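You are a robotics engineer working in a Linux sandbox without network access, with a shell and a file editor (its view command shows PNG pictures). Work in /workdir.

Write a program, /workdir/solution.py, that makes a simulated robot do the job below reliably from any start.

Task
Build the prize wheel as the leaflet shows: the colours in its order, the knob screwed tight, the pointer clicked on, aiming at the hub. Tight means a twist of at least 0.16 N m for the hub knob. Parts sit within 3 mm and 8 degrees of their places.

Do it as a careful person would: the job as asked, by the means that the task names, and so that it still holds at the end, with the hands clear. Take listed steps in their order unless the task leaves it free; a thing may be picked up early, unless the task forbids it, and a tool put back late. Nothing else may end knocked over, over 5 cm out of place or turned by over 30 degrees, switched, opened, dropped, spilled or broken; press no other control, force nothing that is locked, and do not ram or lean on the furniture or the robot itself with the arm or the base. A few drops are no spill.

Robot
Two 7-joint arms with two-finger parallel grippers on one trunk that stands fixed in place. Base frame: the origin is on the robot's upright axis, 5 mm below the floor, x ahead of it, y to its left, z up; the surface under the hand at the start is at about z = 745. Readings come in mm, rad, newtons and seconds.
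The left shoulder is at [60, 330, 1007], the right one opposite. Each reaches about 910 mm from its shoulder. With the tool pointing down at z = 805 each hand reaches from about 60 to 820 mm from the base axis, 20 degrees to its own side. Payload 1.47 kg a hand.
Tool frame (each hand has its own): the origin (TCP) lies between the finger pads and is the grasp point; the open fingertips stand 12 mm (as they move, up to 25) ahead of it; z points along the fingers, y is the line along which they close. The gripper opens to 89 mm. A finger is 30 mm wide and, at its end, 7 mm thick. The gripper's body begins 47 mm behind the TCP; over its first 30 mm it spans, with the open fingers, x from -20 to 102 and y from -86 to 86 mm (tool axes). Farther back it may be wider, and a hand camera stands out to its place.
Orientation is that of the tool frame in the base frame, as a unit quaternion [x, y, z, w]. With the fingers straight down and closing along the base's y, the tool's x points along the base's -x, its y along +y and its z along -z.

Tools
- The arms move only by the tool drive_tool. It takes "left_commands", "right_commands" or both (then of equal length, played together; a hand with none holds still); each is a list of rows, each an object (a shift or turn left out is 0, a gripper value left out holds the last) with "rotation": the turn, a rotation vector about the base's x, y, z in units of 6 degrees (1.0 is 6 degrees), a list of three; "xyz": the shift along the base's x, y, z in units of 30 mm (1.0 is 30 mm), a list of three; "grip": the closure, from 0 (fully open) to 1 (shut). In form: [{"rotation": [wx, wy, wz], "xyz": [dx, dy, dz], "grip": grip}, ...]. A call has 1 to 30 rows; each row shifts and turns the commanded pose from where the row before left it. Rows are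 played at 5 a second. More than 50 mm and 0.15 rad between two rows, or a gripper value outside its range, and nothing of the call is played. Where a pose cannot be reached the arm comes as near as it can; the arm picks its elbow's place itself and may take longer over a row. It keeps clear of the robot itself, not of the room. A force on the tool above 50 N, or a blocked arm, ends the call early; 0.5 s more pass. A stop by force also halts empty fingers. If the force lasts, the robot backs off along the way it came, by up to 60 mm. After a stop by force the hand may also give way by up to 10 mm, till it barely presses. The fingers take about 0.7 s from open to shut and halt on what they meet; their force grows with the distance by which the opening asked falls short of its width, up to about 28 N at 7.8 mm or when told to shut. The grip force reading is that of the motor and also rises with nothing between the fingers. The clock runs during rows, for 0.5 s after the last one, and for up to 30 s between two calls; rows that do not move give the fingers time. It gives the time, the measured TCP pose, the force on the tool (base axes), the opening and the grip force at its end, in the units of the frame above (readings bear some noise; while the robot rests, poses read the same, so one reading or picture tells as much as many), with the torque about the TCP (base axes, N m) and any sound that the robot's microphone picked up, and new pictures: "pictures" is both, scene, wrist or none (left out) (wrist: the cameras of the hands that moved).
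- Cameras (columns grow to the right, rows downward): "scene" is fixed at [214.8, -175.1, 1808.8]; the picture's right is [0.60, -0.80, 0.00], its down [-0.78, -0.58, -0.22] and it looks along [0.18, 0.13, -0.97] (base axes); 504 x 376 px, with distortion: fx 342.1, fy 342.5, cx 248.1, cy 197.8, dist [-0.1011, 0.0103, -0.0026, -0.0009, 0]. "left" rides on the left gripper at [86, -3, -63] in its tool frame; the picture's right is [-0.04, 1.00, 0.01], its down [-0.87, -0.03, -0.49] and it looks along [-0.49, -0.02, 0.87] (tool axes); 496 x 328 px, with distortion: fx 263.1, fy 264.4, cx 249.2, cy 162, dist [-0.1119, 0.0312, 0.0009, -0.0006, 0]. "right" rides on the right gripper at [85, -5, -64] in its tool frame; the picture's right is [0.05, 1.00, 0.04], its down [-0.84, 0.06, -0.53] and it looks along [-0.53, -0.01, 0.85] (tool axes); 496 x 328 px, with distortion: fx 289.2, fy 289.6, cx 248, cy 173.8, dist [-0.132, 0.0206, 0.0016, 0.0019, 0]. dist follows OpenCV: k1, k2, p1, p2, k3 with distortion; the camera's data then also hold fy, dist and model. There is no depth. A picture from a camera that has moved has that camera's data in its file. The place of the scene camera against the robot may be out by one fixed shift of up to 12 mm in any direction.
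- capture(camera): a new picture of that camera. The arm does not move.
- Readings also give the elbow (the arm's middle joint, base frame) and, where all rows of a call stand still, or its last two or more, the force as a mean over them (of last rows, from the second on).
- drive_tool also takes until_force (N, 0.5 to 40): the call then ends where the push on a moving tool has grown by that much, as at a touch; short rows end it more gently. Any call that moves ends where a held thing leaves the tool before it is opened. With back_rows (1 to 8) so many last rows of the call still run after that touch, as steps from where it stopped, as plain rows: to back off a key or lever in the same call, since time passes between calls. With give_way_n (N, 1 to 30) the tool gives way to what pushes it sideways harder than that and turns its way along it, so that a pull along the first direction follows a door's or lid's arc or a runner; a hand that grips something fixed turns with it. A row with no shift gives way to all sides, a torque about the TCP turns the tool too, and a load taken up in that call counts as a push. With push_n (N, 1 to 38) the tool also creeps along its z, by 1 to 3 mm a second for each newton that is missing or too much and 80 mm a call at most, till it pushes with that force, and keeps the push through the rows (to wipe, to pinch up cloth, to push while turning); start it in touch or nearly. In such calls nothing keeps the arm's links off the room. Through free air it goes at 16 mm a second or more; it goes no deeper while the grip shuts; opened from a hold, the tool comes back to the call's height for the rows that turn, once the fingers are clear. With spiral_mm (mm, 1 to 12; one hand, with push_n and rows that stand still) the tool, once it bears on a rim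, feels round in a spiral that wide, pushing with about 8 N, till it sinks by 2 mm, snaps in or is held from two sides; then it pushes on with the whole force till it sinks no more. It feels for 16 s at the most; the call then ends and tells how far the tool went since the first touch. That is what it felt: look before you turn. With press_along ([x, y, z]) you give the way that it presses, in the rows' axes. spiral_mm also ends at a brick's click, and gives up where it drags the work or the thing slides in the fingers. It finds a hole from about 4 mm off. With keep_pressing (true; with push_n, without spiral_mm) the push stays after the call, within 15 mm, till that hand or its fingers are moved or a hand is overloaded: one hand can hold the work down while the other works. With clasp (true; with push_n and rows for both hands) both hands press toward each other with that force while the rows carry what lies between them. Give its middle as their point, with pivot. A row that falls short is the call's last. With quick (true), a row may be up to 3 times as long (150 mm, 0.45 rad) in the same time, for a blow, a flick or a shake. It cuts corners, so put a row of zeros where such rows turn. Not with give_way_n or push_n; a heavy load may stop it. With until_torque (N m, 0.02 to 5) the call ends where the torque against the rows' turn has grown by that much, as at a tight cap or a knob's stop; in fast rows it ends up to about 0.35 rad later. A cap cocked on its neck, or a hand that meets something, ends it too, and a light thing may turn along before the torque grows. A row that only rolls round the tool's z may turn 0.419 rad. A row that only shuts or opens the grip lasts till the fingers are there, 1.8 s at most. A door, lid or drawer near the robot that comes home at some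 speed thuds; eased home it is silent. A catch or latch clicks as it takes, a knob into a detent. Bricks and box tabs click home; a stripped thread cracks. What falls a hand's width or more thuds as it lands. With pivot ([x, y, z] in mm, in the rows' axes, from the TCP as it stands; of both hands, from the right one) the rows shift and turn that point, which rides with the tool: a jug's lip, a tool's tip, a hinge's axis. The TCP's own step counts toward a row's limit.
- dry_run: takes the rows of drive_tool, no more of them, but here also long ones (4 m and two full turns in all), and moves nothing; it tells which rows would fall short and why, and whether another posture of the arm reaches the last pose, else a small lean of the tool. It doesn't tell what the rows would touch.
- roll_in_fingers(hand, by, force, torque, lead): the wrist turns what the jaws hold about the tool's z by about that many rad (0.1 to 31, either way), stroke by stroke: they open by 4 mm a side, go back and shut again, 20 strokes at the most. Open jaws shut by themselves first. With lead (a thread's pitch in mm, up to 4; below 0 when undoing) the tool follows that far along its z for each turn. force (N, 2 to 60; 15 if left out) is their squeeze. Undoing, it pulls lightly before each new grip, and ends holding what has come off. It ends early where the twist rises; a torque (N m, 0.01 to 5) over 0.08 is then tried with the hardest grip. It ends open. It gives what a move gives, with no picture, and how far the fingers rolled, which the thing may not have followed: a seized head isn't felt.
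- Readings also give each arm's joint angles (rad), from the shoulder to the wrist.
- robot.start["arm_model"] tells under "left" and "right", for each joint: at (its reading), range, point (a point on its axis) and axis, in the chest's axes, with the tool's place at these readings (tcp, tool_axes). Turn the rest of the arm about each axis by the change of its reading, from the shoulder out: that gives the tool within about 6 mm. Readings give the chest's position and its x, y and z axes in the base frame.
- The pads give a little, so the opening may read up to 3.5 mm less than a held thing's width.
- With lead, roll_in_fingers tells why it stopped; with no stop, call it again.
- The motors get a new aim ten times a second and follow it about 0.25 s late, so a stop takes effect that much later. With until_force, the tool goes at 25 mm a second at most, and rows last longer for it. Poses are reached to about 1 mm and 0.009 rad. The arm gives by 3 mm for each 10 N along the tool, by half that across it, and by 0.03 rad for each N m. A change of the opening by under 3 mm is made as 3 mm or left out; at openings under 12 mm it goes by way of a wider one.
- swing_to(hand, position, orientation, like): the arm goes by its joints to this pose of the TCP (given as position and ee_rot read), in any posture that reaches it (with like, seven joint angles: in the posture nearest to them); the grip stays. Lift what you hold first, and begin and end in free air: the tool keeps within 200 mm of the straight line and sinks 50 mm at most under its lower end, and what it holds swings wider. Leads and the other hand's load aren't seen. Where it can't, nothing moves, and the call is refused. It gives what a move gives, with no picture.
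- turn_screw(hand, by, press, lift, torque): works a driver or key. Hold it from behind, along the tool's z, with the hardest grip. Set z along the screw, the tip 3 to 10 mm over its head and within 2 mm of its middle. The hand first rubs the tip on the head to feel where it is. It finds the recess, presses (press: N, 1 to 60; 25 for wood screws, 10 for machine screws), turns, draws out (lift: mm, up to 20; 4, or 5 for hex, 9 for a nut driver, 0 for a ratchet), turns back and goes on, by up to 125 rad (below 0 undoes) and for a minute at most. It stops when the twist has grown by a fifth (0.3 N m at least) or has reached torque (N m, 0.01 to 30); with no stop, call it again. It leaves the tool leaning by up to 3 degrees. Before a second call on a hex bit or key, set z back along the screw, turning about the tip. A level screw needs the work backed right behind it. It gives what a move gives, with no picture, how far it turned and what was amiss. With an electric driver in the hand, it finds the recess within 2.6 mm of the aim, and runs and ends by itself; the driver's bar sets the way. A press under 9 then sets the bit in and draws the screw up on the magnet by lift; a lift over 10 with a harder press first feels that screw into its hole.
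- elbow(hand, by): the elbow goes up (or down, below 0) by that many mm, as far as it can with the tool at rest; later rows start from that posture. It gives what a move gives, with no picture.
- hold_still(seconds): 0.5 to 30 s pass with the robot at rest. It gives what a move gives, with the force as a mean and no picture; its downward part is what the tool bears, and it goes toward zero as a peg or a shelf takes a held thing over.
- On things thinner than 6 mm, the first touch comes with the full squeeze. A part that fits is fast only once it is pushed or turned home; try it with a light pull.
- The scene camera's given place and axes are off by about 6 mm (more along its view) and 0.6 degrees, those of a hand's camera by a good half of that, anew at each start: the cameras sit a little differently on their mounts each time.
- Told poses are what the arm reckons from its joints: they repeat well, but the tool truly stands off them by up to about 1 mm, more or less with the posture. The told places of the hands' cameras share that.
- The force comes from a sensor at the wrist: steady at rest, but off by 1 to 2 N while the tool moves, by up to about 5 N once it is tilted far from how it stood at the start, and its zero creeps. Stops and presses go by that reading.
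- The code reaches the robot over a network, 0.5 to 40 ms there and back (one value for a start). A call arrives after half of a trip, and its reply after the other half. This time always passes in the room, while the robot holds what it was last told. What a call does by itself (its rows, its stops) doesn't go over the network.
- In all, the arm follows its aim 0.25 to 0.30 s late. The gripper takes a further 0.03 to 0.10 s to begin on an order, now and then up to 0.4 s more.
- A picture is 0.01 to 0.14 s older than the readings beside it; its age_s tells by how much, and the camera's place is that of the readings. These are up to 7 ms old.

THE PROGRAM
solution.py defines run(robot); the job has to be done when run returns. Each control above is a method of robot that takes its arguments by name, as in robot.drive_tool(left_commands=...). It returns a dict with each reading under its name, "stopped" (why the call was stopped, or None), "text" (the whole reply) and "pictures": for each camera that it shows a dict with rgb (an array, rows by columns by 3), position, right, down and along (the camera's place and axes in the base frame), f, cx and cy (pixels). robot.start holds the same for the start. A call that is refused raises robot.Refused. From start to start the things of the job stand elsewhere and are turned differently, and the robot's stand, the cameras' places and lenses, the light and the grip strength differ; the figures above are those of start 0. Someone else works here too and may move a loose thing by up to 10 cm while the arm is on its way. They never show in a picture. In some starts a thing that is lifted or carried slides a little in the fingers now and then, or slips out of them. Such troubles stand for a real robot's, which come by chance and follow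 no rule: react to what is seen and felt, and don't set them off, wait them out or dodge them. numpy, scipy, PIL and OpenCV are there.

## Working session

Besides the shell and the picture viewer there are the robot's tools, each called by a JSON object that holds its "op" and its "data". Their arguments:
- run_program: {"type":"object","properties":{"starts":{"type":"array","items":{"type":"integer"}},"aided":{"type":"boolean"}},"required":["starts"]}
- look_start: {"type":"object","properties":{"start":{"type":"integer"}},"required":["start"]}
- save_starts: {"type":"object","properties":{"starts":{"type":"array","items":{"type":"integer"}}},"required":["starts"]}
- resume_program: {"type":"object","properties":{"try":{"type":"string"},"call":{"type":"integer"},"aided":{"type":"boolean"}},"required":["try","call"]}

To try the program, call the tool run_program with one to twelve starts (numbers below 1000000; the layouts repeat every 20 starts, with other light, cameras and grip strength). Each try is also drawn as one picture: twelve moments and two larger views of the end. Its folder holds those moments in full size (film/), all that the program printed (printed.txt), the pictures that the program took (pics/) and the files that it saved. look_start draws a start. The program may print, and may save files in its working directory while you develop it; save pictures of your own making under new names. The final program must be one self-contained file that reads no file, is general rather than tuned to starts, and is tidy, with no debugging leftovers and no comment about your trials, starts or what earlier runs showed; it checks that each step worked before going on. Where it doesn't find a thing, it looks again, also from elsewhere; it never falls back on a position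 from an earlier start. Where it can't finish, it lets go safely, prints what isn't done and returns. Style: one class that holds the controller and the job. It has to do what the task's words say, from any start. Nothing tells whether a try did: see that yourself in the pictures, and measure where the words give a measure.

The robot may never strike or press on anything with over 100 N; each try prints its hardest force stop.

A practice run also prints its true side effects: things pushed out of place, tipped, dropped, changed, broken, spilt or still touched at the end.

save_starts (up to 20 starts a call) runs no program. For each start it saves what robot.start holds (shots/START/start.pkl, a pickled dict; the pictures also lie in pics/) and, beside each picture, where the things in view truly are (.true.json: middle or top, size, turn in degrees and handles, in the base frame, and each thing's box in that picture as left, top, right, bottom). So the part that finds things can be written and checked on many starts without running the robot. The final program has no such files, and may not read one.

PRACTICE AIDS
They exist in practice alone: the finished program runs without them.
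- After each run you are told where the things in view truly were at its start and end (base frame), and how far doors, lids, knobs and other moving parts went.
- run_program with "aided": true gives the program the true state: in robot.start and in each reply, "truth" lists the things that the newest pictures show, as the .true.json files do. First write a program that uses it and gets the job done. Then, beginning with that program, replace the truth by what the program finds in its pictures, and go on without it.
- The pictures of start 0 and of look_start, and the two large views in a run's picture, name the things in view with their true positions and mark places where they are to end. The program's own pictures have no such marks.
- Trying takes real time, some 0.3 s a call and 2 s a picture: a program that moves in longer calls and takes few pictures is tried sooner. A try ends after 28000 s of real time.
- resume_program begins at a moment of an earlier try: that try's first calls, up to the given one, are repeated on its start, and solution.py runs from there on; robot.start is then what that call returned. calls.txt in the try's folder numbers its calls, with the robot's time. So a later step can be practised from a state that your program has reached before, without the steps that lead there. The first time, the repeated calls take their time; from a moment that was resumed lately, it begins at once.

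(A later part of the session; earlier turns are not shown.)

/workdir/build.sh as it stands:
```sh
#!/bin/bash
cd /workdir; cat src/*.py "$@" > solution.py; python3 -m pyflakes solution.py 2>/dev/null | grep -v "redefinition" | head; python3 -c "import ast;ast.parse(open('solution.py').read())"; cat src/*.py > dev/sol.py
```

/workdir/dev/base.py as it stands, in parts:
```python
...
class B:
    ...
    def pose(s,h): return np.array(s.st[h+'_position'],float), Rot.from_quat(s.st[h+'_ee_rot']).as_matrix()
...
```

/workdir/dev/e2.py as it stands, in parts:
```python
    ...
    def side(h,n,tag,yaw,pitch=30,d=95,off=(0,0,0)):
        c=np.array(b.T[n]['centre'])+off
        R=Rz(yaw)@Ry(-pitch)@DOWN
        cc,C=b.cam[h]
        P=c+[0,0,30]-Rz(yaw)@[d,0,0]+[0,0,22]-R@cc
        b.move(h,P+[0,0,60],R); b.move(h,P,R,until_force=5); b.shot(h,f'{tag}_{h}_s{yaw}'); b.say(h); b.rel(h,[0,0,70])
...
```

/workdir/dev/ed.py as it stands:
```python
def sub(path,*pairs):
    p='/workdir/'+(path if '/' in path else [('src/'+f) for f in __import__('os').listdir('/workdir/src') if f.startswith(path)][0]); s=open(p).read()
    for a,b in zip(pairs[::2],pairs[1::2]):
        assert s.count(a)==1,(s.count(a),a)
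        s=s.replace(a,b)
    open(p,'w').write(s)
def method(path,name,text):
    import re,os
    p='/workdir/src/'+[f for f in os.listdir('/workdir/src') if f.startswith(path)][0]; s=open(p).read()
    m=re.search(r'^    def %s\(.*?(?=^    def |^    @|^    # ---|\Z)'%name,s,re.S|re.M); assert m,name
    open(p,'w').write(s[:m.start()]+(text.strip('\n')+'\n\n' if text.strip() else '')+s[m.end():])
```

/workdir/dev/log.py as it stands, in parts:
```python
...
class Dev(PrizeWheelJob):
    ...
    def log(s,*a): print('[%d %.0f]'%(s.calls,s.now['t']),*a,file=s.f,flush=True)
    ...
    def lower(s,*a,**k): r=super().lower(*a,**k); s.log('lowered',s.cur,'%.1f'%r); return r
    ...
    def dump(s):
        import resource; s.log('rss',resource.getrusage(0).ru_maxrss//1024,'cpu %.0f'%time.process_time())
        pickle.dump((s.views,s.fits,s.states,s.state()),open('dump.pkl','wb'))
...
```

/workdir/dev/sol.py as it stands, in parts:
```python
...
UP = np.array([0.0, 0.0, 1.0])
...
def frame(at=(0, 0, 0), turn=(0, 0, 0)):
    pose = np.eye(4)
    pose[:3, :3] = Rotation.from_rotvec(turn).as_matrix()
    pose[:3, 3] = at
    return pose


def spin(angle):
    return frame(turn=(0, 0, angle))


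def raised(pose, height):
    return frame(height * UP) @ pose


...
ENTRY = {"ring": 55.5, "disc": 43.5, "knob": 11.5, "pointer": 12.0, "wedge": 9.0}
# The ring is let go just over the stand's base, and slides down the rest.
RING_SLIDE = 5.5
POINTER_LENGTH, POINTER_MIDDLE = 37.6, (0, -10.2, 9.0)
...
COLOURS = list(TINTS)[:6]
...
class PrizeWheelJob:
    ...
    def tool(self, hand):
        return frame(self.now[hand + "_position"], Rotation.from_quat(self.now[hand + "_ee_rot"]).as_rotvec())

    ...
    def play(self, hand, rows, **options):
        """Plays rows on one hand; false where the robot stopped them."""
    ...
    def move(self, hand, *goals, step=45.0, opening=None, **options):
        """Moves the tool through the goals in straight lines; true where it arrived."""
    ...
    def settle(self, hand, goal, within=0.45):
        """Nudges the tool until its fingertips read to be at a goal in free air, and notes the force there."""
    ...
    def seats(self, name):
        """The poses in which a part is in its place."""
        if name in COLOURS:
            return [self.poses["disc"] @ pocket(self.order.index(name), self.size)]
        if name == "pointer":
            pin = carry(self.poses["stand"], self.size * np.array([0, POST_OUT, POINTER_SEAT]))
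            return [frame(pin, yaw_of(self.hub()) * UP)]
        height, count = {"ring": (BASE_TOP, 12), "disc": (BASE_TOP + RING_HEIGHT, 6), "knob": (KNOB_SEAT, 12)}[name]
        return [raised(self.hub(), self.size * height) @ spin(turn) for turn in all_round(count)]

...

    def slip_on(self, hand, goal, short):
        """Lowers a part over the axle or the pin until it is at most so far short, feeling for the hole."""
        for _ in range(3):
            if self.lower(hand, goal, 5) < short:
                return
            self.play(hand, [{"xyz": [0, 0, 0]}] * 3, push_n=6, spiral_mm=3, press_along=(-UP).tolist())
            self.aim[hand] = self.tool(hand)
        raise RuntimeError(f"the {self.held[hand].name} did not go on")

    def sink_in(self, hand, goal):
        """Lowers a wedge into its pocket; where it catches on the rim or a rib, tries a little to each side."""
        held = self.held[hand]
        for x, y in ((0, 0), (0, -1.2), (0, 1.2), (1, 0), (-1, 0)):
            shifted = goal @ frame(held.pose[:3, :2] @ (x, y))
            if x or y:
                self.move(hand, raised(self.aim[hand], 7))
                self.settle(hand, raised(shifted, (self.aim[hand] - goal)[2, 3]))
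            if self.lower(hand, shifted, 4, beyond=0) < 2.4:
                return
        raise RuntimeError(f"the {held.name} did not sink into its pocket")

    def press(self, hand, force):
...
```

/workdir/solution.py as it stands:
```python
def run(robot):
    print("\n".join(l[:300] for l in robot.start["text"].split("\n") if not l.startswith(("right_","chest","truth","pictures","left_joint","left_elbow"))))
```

```bash
cd /workdir && ./py - <<'EOF'
from ed import *
sub('00','RING_SLIDE = 5.5','RING_SLIDE = 4.0')
method('60','lower','''    def lower(self, hand, goal, force):
        """Lowers the tool to the goal or until it bears on something; gives the height that is left."""
        self.move(hand, raised(self.aim[hand], (goal - self.aim[hand])[2, 3]), step=2.5, until_force=force)
        return (self.tool(hand) - goal)[2, 3]
''')
method('60','slip_on','''    def slip_on(self, hand, goal, short):
        """Lowers the knob or the pointer until it is at most so far short; where it sticks, feels for the hole."""
        for _ in range(3):
            if any(self.lower(hand, goal, 5) < short for _ in range(2)):
                return
            self.play(hand, [{"xyz": [0, 0, 0]}] * 3, push_n=6, spiral_mm=3, press_along=(-UP).tolist())
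            self.aim[hand] = self.tool(hand)
        raise RuntimeError(f"the {self.held[hand].name} did not go on")
''')
method('60','sink_in','''    def sink_in(self, hand, goal):
        """Lowers a part down the axle or into its pocket; where it sticks, tries a little to each side."""
        held = self.held[hand]
        for x, y in ((0, 0), (0, -1.2), (0, 1.2), (1, 0), (-1, 0)):
            shifted = goal @ frame(held.pose[:3, :2] @ (x, y))
            if x or y:
                self.move(hand, raised(self.aim[hand], 7))
                self.settle(hand, raised(shifted, (self.aim[hand] - goal)[2, 3]))
            if any(self.lower(hand, shifted, 4 if held.name in COLOURS else 5) < 2.4 for _ in range(3)):
                return
        raise RuntimeError(f"the {held.name} did not sink into its place")
''')
sub('60','''        if name in COLOURS:
            self.sink_in(hand, goal)
        elif name == "ring":
            self.slip_on(hand, raised(goal, RING_SLIDE), 1)
        else:
            self.slip_on(hand, goal, {"knob": ENTRY["knob"] * self.size - 1.2, "pointer": 7}.get(name, 4))
''','''        if name in ("knob", "pointer"):
            self.slip_on(hand, goal, ENTRY[name] * self.size - 1.2 if name == "knob" else 7)
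        else:
            self.sink_in(hand, raised(goal, RING_SLIDE * (name == "ring")))
''')
EOF
cat > dev/rd.py <<'EOF'

class Short(Dev):
    def install(s,n):
        if n=='knob': raise RuntimeError('enough')
        super().install(n)
    def line_up(s,h,n,i):
        g=super().line_up(h,n,i); k=int(s.robot.start['left_position'][0]*10)+len(n)+(n=='ring')*2
        off=frame(0.9*spin(k)[:3,0]); s.log('OFFSET',off[:3,3]); s.settle(h,off@s.aim[h]); return off@g
def run(robot):
    j=Short(robot)
    try: j.run()
    finally: j.dump()
EOF
./build.sh dev/log.py dev/rd.py
```

```text
(no output)
```

{"op": "run_program", "data": {"starts": [107,17,86,93,99,4,89,70], "aided": true}}

```text
start 107: the program ran to its end; ended at 201 s after 128 calls; force stops 0; side effects: none; picture: runs/054_start107/film.png
truly, at the start (base frame, mm): wheel stand middle [604.0, 20.0, 794.0], turned -112.0 degrees; bearing ring middle [779.0, 392.0, 755.0], turned 156.0 degrees; wheel disc middle [555.0, 228.0, 774.0], turned 177.0 degrees; purple prize wedge middle [549.0, -122.0, 772.0], turned -109.0 degrees; yellow prize wedge middle [368.0, -303.0, 766.0], turned -91.0 degrees; blue prize wedge middle [406.0, -56.0, 767.0], turned -150.0 degrees; orange prize wedge middle [684.0, -260.0, 772.0], turned -60.0 degrees; green prize wedge middle [519.0, -341.0, 762.0], turned 74.0 degrees; red prize wedge middle [673.0, -156.0, 772.0], turned 137.0 degrees; hub knob middle [731.0, 267.0, 770.0], turned -66.0 degrees; wheel pointer middle [730.0, 176.0, 768.0], turned -120.0 degrees; wheel parts board middle [599.0, 30.0, 754.0], turned -101.0 degrees
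truly, at the end (base frame, mm): wheel stand middle [603.0, 20.0, 794.0], turned -112.0 degrees; wheel disc middle [580.0, 29.0, 802.0], turned 127.0 degrees; purple prize wedge middle [549.0, -122.0, 772.0], turned -109.0 degrees; yellow prize wedge middle [368.0, -303.0, 766.0], turned -91.0 degrees; blue prize wedge middle [406.0, -56.0, 767.0], turned -150.0 degrees; orange prize wedge middle [684.0, -260.0, 772.0], turned -60.0 degrees; green prize wedge middle [519.0, -341.0, 762.0], turned 74.0 degrees; red prize wedge middle [673.0, -156.0, 772.0], turned 137.0 degrees; hub knob middle [731.0, 267.0, 770.0], turned -66.0 degrees; wheel pointer middle [730.0, 176.0, 768.0], turned -120.0 degrees
enough; not fitted: red, orange, yellow, green, blue, purple, knob, pointer

start 17: the program ran to its end; ended at 192 s after 113 calls; force stops 0; side effects: none; picture: runs/054_start17/film.png
truly, at the start (base frame, mm): wheel stand middle [403.0, 7.0, 783.0], turned -66.0 degrees; bearing ring middle [524.0, 212.0, 754.0], turned 126.0 degrees; wheel disc middle [340.0, 268.0, 763.0], turned -51.0 degrees; red prize wedge middle [669.0, -238.0, 751.0], turned 176.0 degrees; purple prize wedge middle [458.0, -173.0, 761.0], turned -94.0 degrees; blue prize wedge middle [363.0, -219.0, 761.0], turned -81.0 degrees; orange prize wedge middle [624.0, -364.0, 751.0], turned 119.0 degrees; green prize wedge middle [507.0, -331.0, 761.0], turned 55.0 degrees; yellow prize wedge middle [326.0, -305.0, 761.0], turned -152.0 degrees; hub knob middle [553.0, 345.0, 758.0], turned -154.0 degrees; wheel pointer middle [607.0, 149.0, 744.0], turned 98.0 degrees; wheel parts board middle [447.0, 6.0, 743.0], turned -86.0 degrees; wheel leaflet middle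 [748.0, 58.0, 867.0], turned -83.0 degrees
truly, at the end (base frame, mm): wheel stand middle [403.0, 7.0, 783.0], turned -66.0 degrees; wheel disc middle [380.0, -4.0, 792.0], turned -66.0 degrees; red prize wedge middle [669.0, -238.0, 751.0], turned 176.0 degrees; purple prize wedge middle [458.0, -173.0, 761.0], turned -94.0 degrees; blue prize wedge middle [363.0, -219.0, 761.0], turned -81.0 degrees; orange prize wedge middle [624.0, -364.0, 751.0], turned 119.0 degrees; green prize wedge middle [507.0, -331.0, 761.0], turned 55.0 degrees; yellow prize wedge middle [326.0, -305.0, 761.0], turned -152.0 degrees; hub knob middle [553.0, 345.0, 758.0], turned -154.0 degrees; wheel pointer middle [607.0, 149.0, 744.0], turned 98.0 degrees; green staff t-shirt middle [659.0, 608.0, 779.0], its own corners (two of the hem, then the upper outer ends) [[733.0, 506.0, 740.0], [539.0, 614.0, 740.0], [546.0, 597.0, 757.0], [712.0, 614.0, 739.0]], the middle of its top edge [582.0, 657.0, 749.0], 14% lying open
enough; not fitted: red, orange, yellow, green, blue, purple, knob, pointer

start 86: the program ran to its end; ended at 306 s after 196 calls; force stops 0; side effects: none; picture: runs/054_start86/film.png
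truly, at the start (base frame, mm): wheel stand middle [572.0, -38.0, 793.0], turned -58.0 degrees; bearing ring middle [575.0, 108.0, 762.0], turned 62.0 degrees; wheel disc middle [437.0, 243.0, 772.0], turned -61.0 degrees; blue prize wedge middle [419.0, -240.0, 765.0], turned -95.0 degrees; red prize wedge middle [672.0, -192.0, 770.0], turned -164.0 degrees; purple prize wedge middle [589.0, -321.0, 770.0], turned 43.0 degrees; orange prize wedge middle [811.0, -292.0, 760.0], turned 139.0 degrees; green prize wedge middle [717.0, -328.0, 770.0], turned 121.0 degrees; yellow prize wedge middle [533.0, -227.0, 770.0], turned -126.0 degrees; hub knob middle [666.0, 286.0, 758.0], turned -86.0 degrees; wheel pointer middle [593.0, 193.0, 765.0], turned 27.0 degrees; wheel parts board middle [550.0, -35.0, 752.0], turned -77.0 degrees
truly, at the end (base frame, mm): wheel stand middle [572.0, -38.0, 793.0], turned -58.0 degrees; wheel disc middle [549.0, -52.0, 802.0], turned -58.0 degrees; blue prize wedge middle [419.0, -240.0, 765.0], turned -95.0 degrees; red prize wedge middle [672.0, -192.0, 770.0], turned -164.0 degrees; purple prize wedge middle [589.0, -321.0, 770.0], turned 43.0 degrees; orange prize wedge middle [811.0, -292.0, 760.0], turned 139.0 degrees; green prize wedge middle [717.0, -329.0, 770.0], turned 121.0 degrees; yellow prize wedge middle [534.0, -227.0, 770.0], turned -126.0 degrees; hub knob middle [666.0, 286.0, 758.0], turned -86.0 degrees; wheel pointer middle [593.0, 193.0, 765.0], turned 27.0 degrees; green staff t-shirt middle [672.0, 591.0, 787.0], its own corners (two of the hem, then the upper outer ends) [[760.0, 500.0, 749.0], [553.0, 579.0, 748.0], [562.0, 564.0, 766.0], [724.0, 605.0, 748.0]], the middle of its top edge [589.0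, 629.0, 758.0], 14% lying open
the disc did not sink into its place
enough; not fitted: red, orange, yellow, green, blue, purple, knob, pointer

start 93: the program ran to its end; ended at 205 s after 122 calls; force stops 0; side effects: none; picture: runs/054_start93/film.png
truly, at the start (base frame, mm): wheel stand middle [526.0, 9.0, 786.0], turned -106.0 degrees; bearing ring middle [671.0, 345.0, 754.0], turned -79.0 degrees; wheel disc middle [469.0, 300.0, 764.0], turned -160.0 degrees; purple prize wedge middle [602.0, -183.0, 762.0], turned 138.0 degrees; yellow prize wedge middle [298.0, -250.0, 758.0], turned 176.0 degrees; blue prize wedge middle [318.0, -80.0, 757.0], turned -143.0 degrees; orange prize wedge middle [635.0, -321.0, 757.0], turned 1.0 degrees; green prize wedge middle [484.0, -174.0, 762.0], turned -82.0 degrees; red prize wedge middle [449.0, -272.0, 762.0], turned -85.0 degrees; hub knob middle [735.0, 277.0, 749.0], turned 21.0 degrees; wheel pointer middle [663.0, 190.0, 757.0], turned 60.0 degrees; wheel parts board middle [511.0, 33.0, 743.0], turned -99.0 degrees
truly, at the end (base frame, mm): wheel stand middle [526.0, 9.0, 786.0], turned -106.0 degrees; wheel disc middle [499.0, 16.0, 795.0], turned -166.0 degrees; purple prize wedge middle [602.0, -183.0, 762.0], turned 138.0 degrees; yellow prize wedge middle [298.0, -250.0, 758.0], turned 176.0 degrees; blue prize wedge middle [318.0, -80.0, 757.0], turned -143.0 degrees; orange prize wedge middle [635.0, -321.0, 757.0], turned 1.0 degrees; green prize wedge middle [484.0, -174.0, 762.0], turned -82.0 degrees; red prize wedge middle [449.0, -272.0, 762.0], turned -85.0 degrees; hub knob middle [735.0, 277.0, 749.0], turned 21.0 degrees; wheel pointer middle [663.0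, 190.0, 757.0], turned 60.0 degrees
enough; not fitted: red, orange, yellow, green, blue, purple, knob, pointer

start 99: the program ran to its end; ended at 237 s after 148 calls; force stops 0; side effects: none; picture: runs/054_start99/film.png
truly, at the start (base frame, mm): wheel stand middle [587.0, 36.0, 780.0], turned -105.0 degrees; bearing ring middle [710.0, 344.0, 747.0], turned 114.0 degrees; wheel disc middle [496.0, 251.0, 758.0], turned 27.0 degrees; blue prize wedge middle [490.0, -284.0, 755.0], turned 153.0 degrees; purple prize wedge middle [534.0, -184.0, 755.0], turned -122.0 degrees; yellow prize wedge middle [413.0, -327.0, 755.0], turned -81.0 degrees; orange prize wedge middle [637.0, -294.0, 755.0], turned 123.0 degrees; green prize wedge middle [421.0, -226.0, 755.0], turned -15.0 degrees; red prize wedge middle [721.0, -275.0, 746.0], turned 61.0 degrees; hub knob middle [763.0, 229.0, 743.0], turned -160.0 degrees; wheel pointer middle [689.0, 170.0, 750.0], turned -39.0 degrees; wheel parts board middle [551.0, 9.0, 736.0], turned -95.0 degrees; wheel leaflet middle [828.0, -17.0, 858.0], turned -95.0 degrees
truly, at the end (base frame, mm): wheel stand middle [587.0, 35.0, 780.0], turned -105.0 degrees; wheel disc middle [560.0, 43.0, 789.0], turned 15.0 degrees; blue prize wedge middle [490.0, -284.0, 755.0], turned 153.0 degrees; yellow prize wedge middle [413.0, -327.0, 755.0], turned -81.0 degrees; orange prize wedge middle [637.0, -294.0, 755.0], turned 123.0 degrees; green prize wedge middle [421.0, -226.0, 755.0], turned -15.0 degrees; red prize wedge middle [721.0, -275.0, 746.0], turned 61.0 degrees; hub knob middle [763.0, 229.0, 743.0], turned -160.0 degrees; wheel pointer middle [689.0, 170.0, 750.0], turned -39.0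 degrees
enough; not fitted: red, orange, yellow, green, blue, purple, knob, pointer

start 4: the program ran to its end; ended at 340 s after 228 calls; force stops 0; side effects: none; picture: runs/054_start4/film.png
truly, at the start (base frame, mm): wheel stand middle [549.0, 132.0, 790.0], turned -102.0 degrees; bearing ring middle [583.0, 295.0, 761.0], turned -128.0 degrees; wheel disc middle [385.0, 405.0, 770.0], turned -68.0 degrees; blue prize wedge middle [650.0, -174.0, 768.0], turned -61.0 degrees; purple prize wedge middle [749.0, -137.0, 758.0], turned 100.0 degrees; yellow prize wedge middle [417.0, -245.0, 768.0], turned -15.0 degrees; orange prize wedge middle [615.0, -74.0, 768.0], turned -167.0 degrees; green prize wedge middle [532.0, -192.0, 768.0], turned 142.0 degrees; red prize wedge middle [448.0, -68.0, 768.0], turned 4.0 degrees; hub knob middle [607.0, 368.0, 766.0], turned 102.0 degrees; wheel pointer middle [641.0, 220.0, 764.0], turned 144.0 degrees; wheel parts board middle [508.0, 113.0, 750.0], turned -82.0 degrees; wheel leaflet middle [790.0, 227.0, 873.0], turned -88.0 degrees
truly, at the end (base frame, mm): wheel stand middle [550.0, 131.0, 790.0], turned -102.0 degrees; wheel disc middle [524.0, 136.0, 799.0], turned -101.0 degrees; blue prize wedge middle [650.0, -174.0, 768.0], turned -61.0 degrees; purple prize wedge middle [749.0, -137.0, 758.0], turned 100.0 degrees; yellow prize wedge middle [417.0, -245.0, 768.0], turned -15.0 degrees; orange prize wedge middle [615.0, -74.0, 768.0], turned -167.0 degrees; green prize wedge middle [532.0, -192.0, 768.0], turned 142.0 degrees; red prize wedge middle [448.0, -68.0, 768.0], turned 4.0 degrees; hub knob middle [607.0, 368.0, 766.0], turned 102.0 degrees; wheel pointer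 middle [641.0, 220.0, 764.0], turned 144.0 degrees; wheel parts board middle [509.0, 113.0, 750.0], turned -82.0 degrees
the disc did not sink into its place
enough; not fitted: red, orange, yellow, green, blue, purple, knob, pointer

start 89: the program ran to its end; ended at 217 s after 128 calls; force stops 0; side effects: none; picture: runs/054_start89/film.png
truly, at the start (base frame, mm): wheel stand middle [557.0, 79.0, 787.0], turned -72.0 degrees; bearing ring middle [613.0, 457.0, 749.0], turned 136.0 degrees; wheel disc middle [398.0, 295.0, 764.0], turned 27.0 degrees; red prize wedge middle [770.0, -177.0, 755.0], turned 28.0 degrees; yellow prize wedge middle [539.0, -220.0, 762.0], turned -46.0 degrees; purple prize wedge middle [666.0, -217.0, 762.0], turned -59.0 degrees; orange prize wedge middle [564.0, -52.0, 762.0], turned 163.0 degrees; green prize wedge middle [456.0, -282.0, 762.0], turned -156.0 degrees; blue prize wedge middle [384.0, -123.0, 758.0], turned -63.0 degrees; hub knob middle [602.0, 343.0, 759.0], turned -175.0 degrees; wheel pointer middle [600.0, 238.0, 757.0], turned -138.0 degrees; wheel parts board middle [519.0, 80.0, 742.0], turned -79.0 degrees
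truly, at the end (base frame, mm): wheel stand middle [557.0, 79.0, 787.0], turned -72.0 degrees; wheel disc middle [530.0, 71.0, 796.0], turned 48.0 degrees; red prize wedge middle [770.0, -177.0, 755.0], turned 28.0 degrees; yellow prize wedge middle [539.0, -220.0, 762.0], turned -46.0 degrees; purple prize wedge middle [666.0, -217.0, 762.0], turned -59.0 degrees; orange prize wedge middle [564.0, -52.0, 762.0], turned 163.0 degrees; green prize wedge middle [456.0, -282.0, 762.0], turned -156.0 degrees; blue prize wedge middle [384.0, -123.0, 758.0], turned -63.0 degrees
enough; not fitted: red, orange, yellow, green, blue, purple, knob, pointer

start 70: the program ran to its end; ended at 301 s after 192 calls; force stops 0; side effects: none; picture: runs/054_start70/film.png
truly, at the start (base frame, mm): wheel stand middle [451.0, 124.0, 777.0], turned -68.0 degrees; bearing ring middle [715.0, 427.0, 738.0], turned 144.0 degrees; wheel disc middle [374.0, 429.0, 757.0], turned 58.0 degrees; purple prize wedge middle [667.0, -129.0, 755.0], turned -24.0 degrees; yellow prize wedge middle [448.0, -140.0, 755.0], turned -47.0 degrees; blue prize wedge middle [373.0, -54.0, 752.0], turned -161.0 degrees; orange prize wedge middle [658.0, -23.0, 755.0], turned -95.0 degrees; green prize wedge middle [553.0, -158.0, 755.0], turned -32.0 degrees; red prize wedge middle [516.0, -37.0, 755.0], turned -167.0 degrees; hub knob middle [593.0, 496.0, 743.0], turned 118.0 degrees; wheel pointer middle [607.0, 361.0, 744.0], turned -49.0 degrees; wheel parts board middle [497.0, 146.0, 738.0], turned -78.0 degrees; wheel leaflet middle [793.0, 153.0, 857.0], turned -84.0 degrees
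truly, at the end (base frame, mm): wheel stand middle [451.0, 124.0, 777.0], turned -68.0 degrees; wheel disc middle [428.0, 115.0, 785.0], turned 52.0 degrees; purple prize wedge middle [668.0, -129.0, 755.0], turned -24.0 degrees; yellow prize wedge middle [448.0, -140.0, 755.0], turned -47.0 degrees; blue prize wedge middle [373.0, -54.0, 752.0], turned -161.0 degrees; orange prize wedge middle [658.0, -23.0, 755.0], turned -95.0 degrees; green prize wedge middle [553.0, -158.0, 755.0], turned -32.0 degrees; wheel pointer middle [607.0, 361.0, 744.0], turned -49.0 degrees; wheel parts board middle [497.0, 146.0, 738.0], turned -78.0 degrees
the ring did not sink into its place
enough; not fitted: red, orange, yellow, green, blue, purple, knob, pointer
```

```bash
cd /workdir && ls runs | tail -20 && wc -l src/*.py
```

```text
049_start100
049_start101
049_start102
049_start103
049_start104
049_start105
049_start106
049_start107
050_start107
051_start107
052_start107
053_start107
054_start107
054_start17
054_start4
054_start70
054_start86
054_start89
054_start93
054_start99
  279 src/00_head.py
  152 src/10_move.py
   70 src/20_sight.py
  127 src/30_fit.py
   97 src/40_spot.py
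  270 src/50_look.py
  545 src/60_wheel.py
    4 src/99_run.py
 1544 total
```

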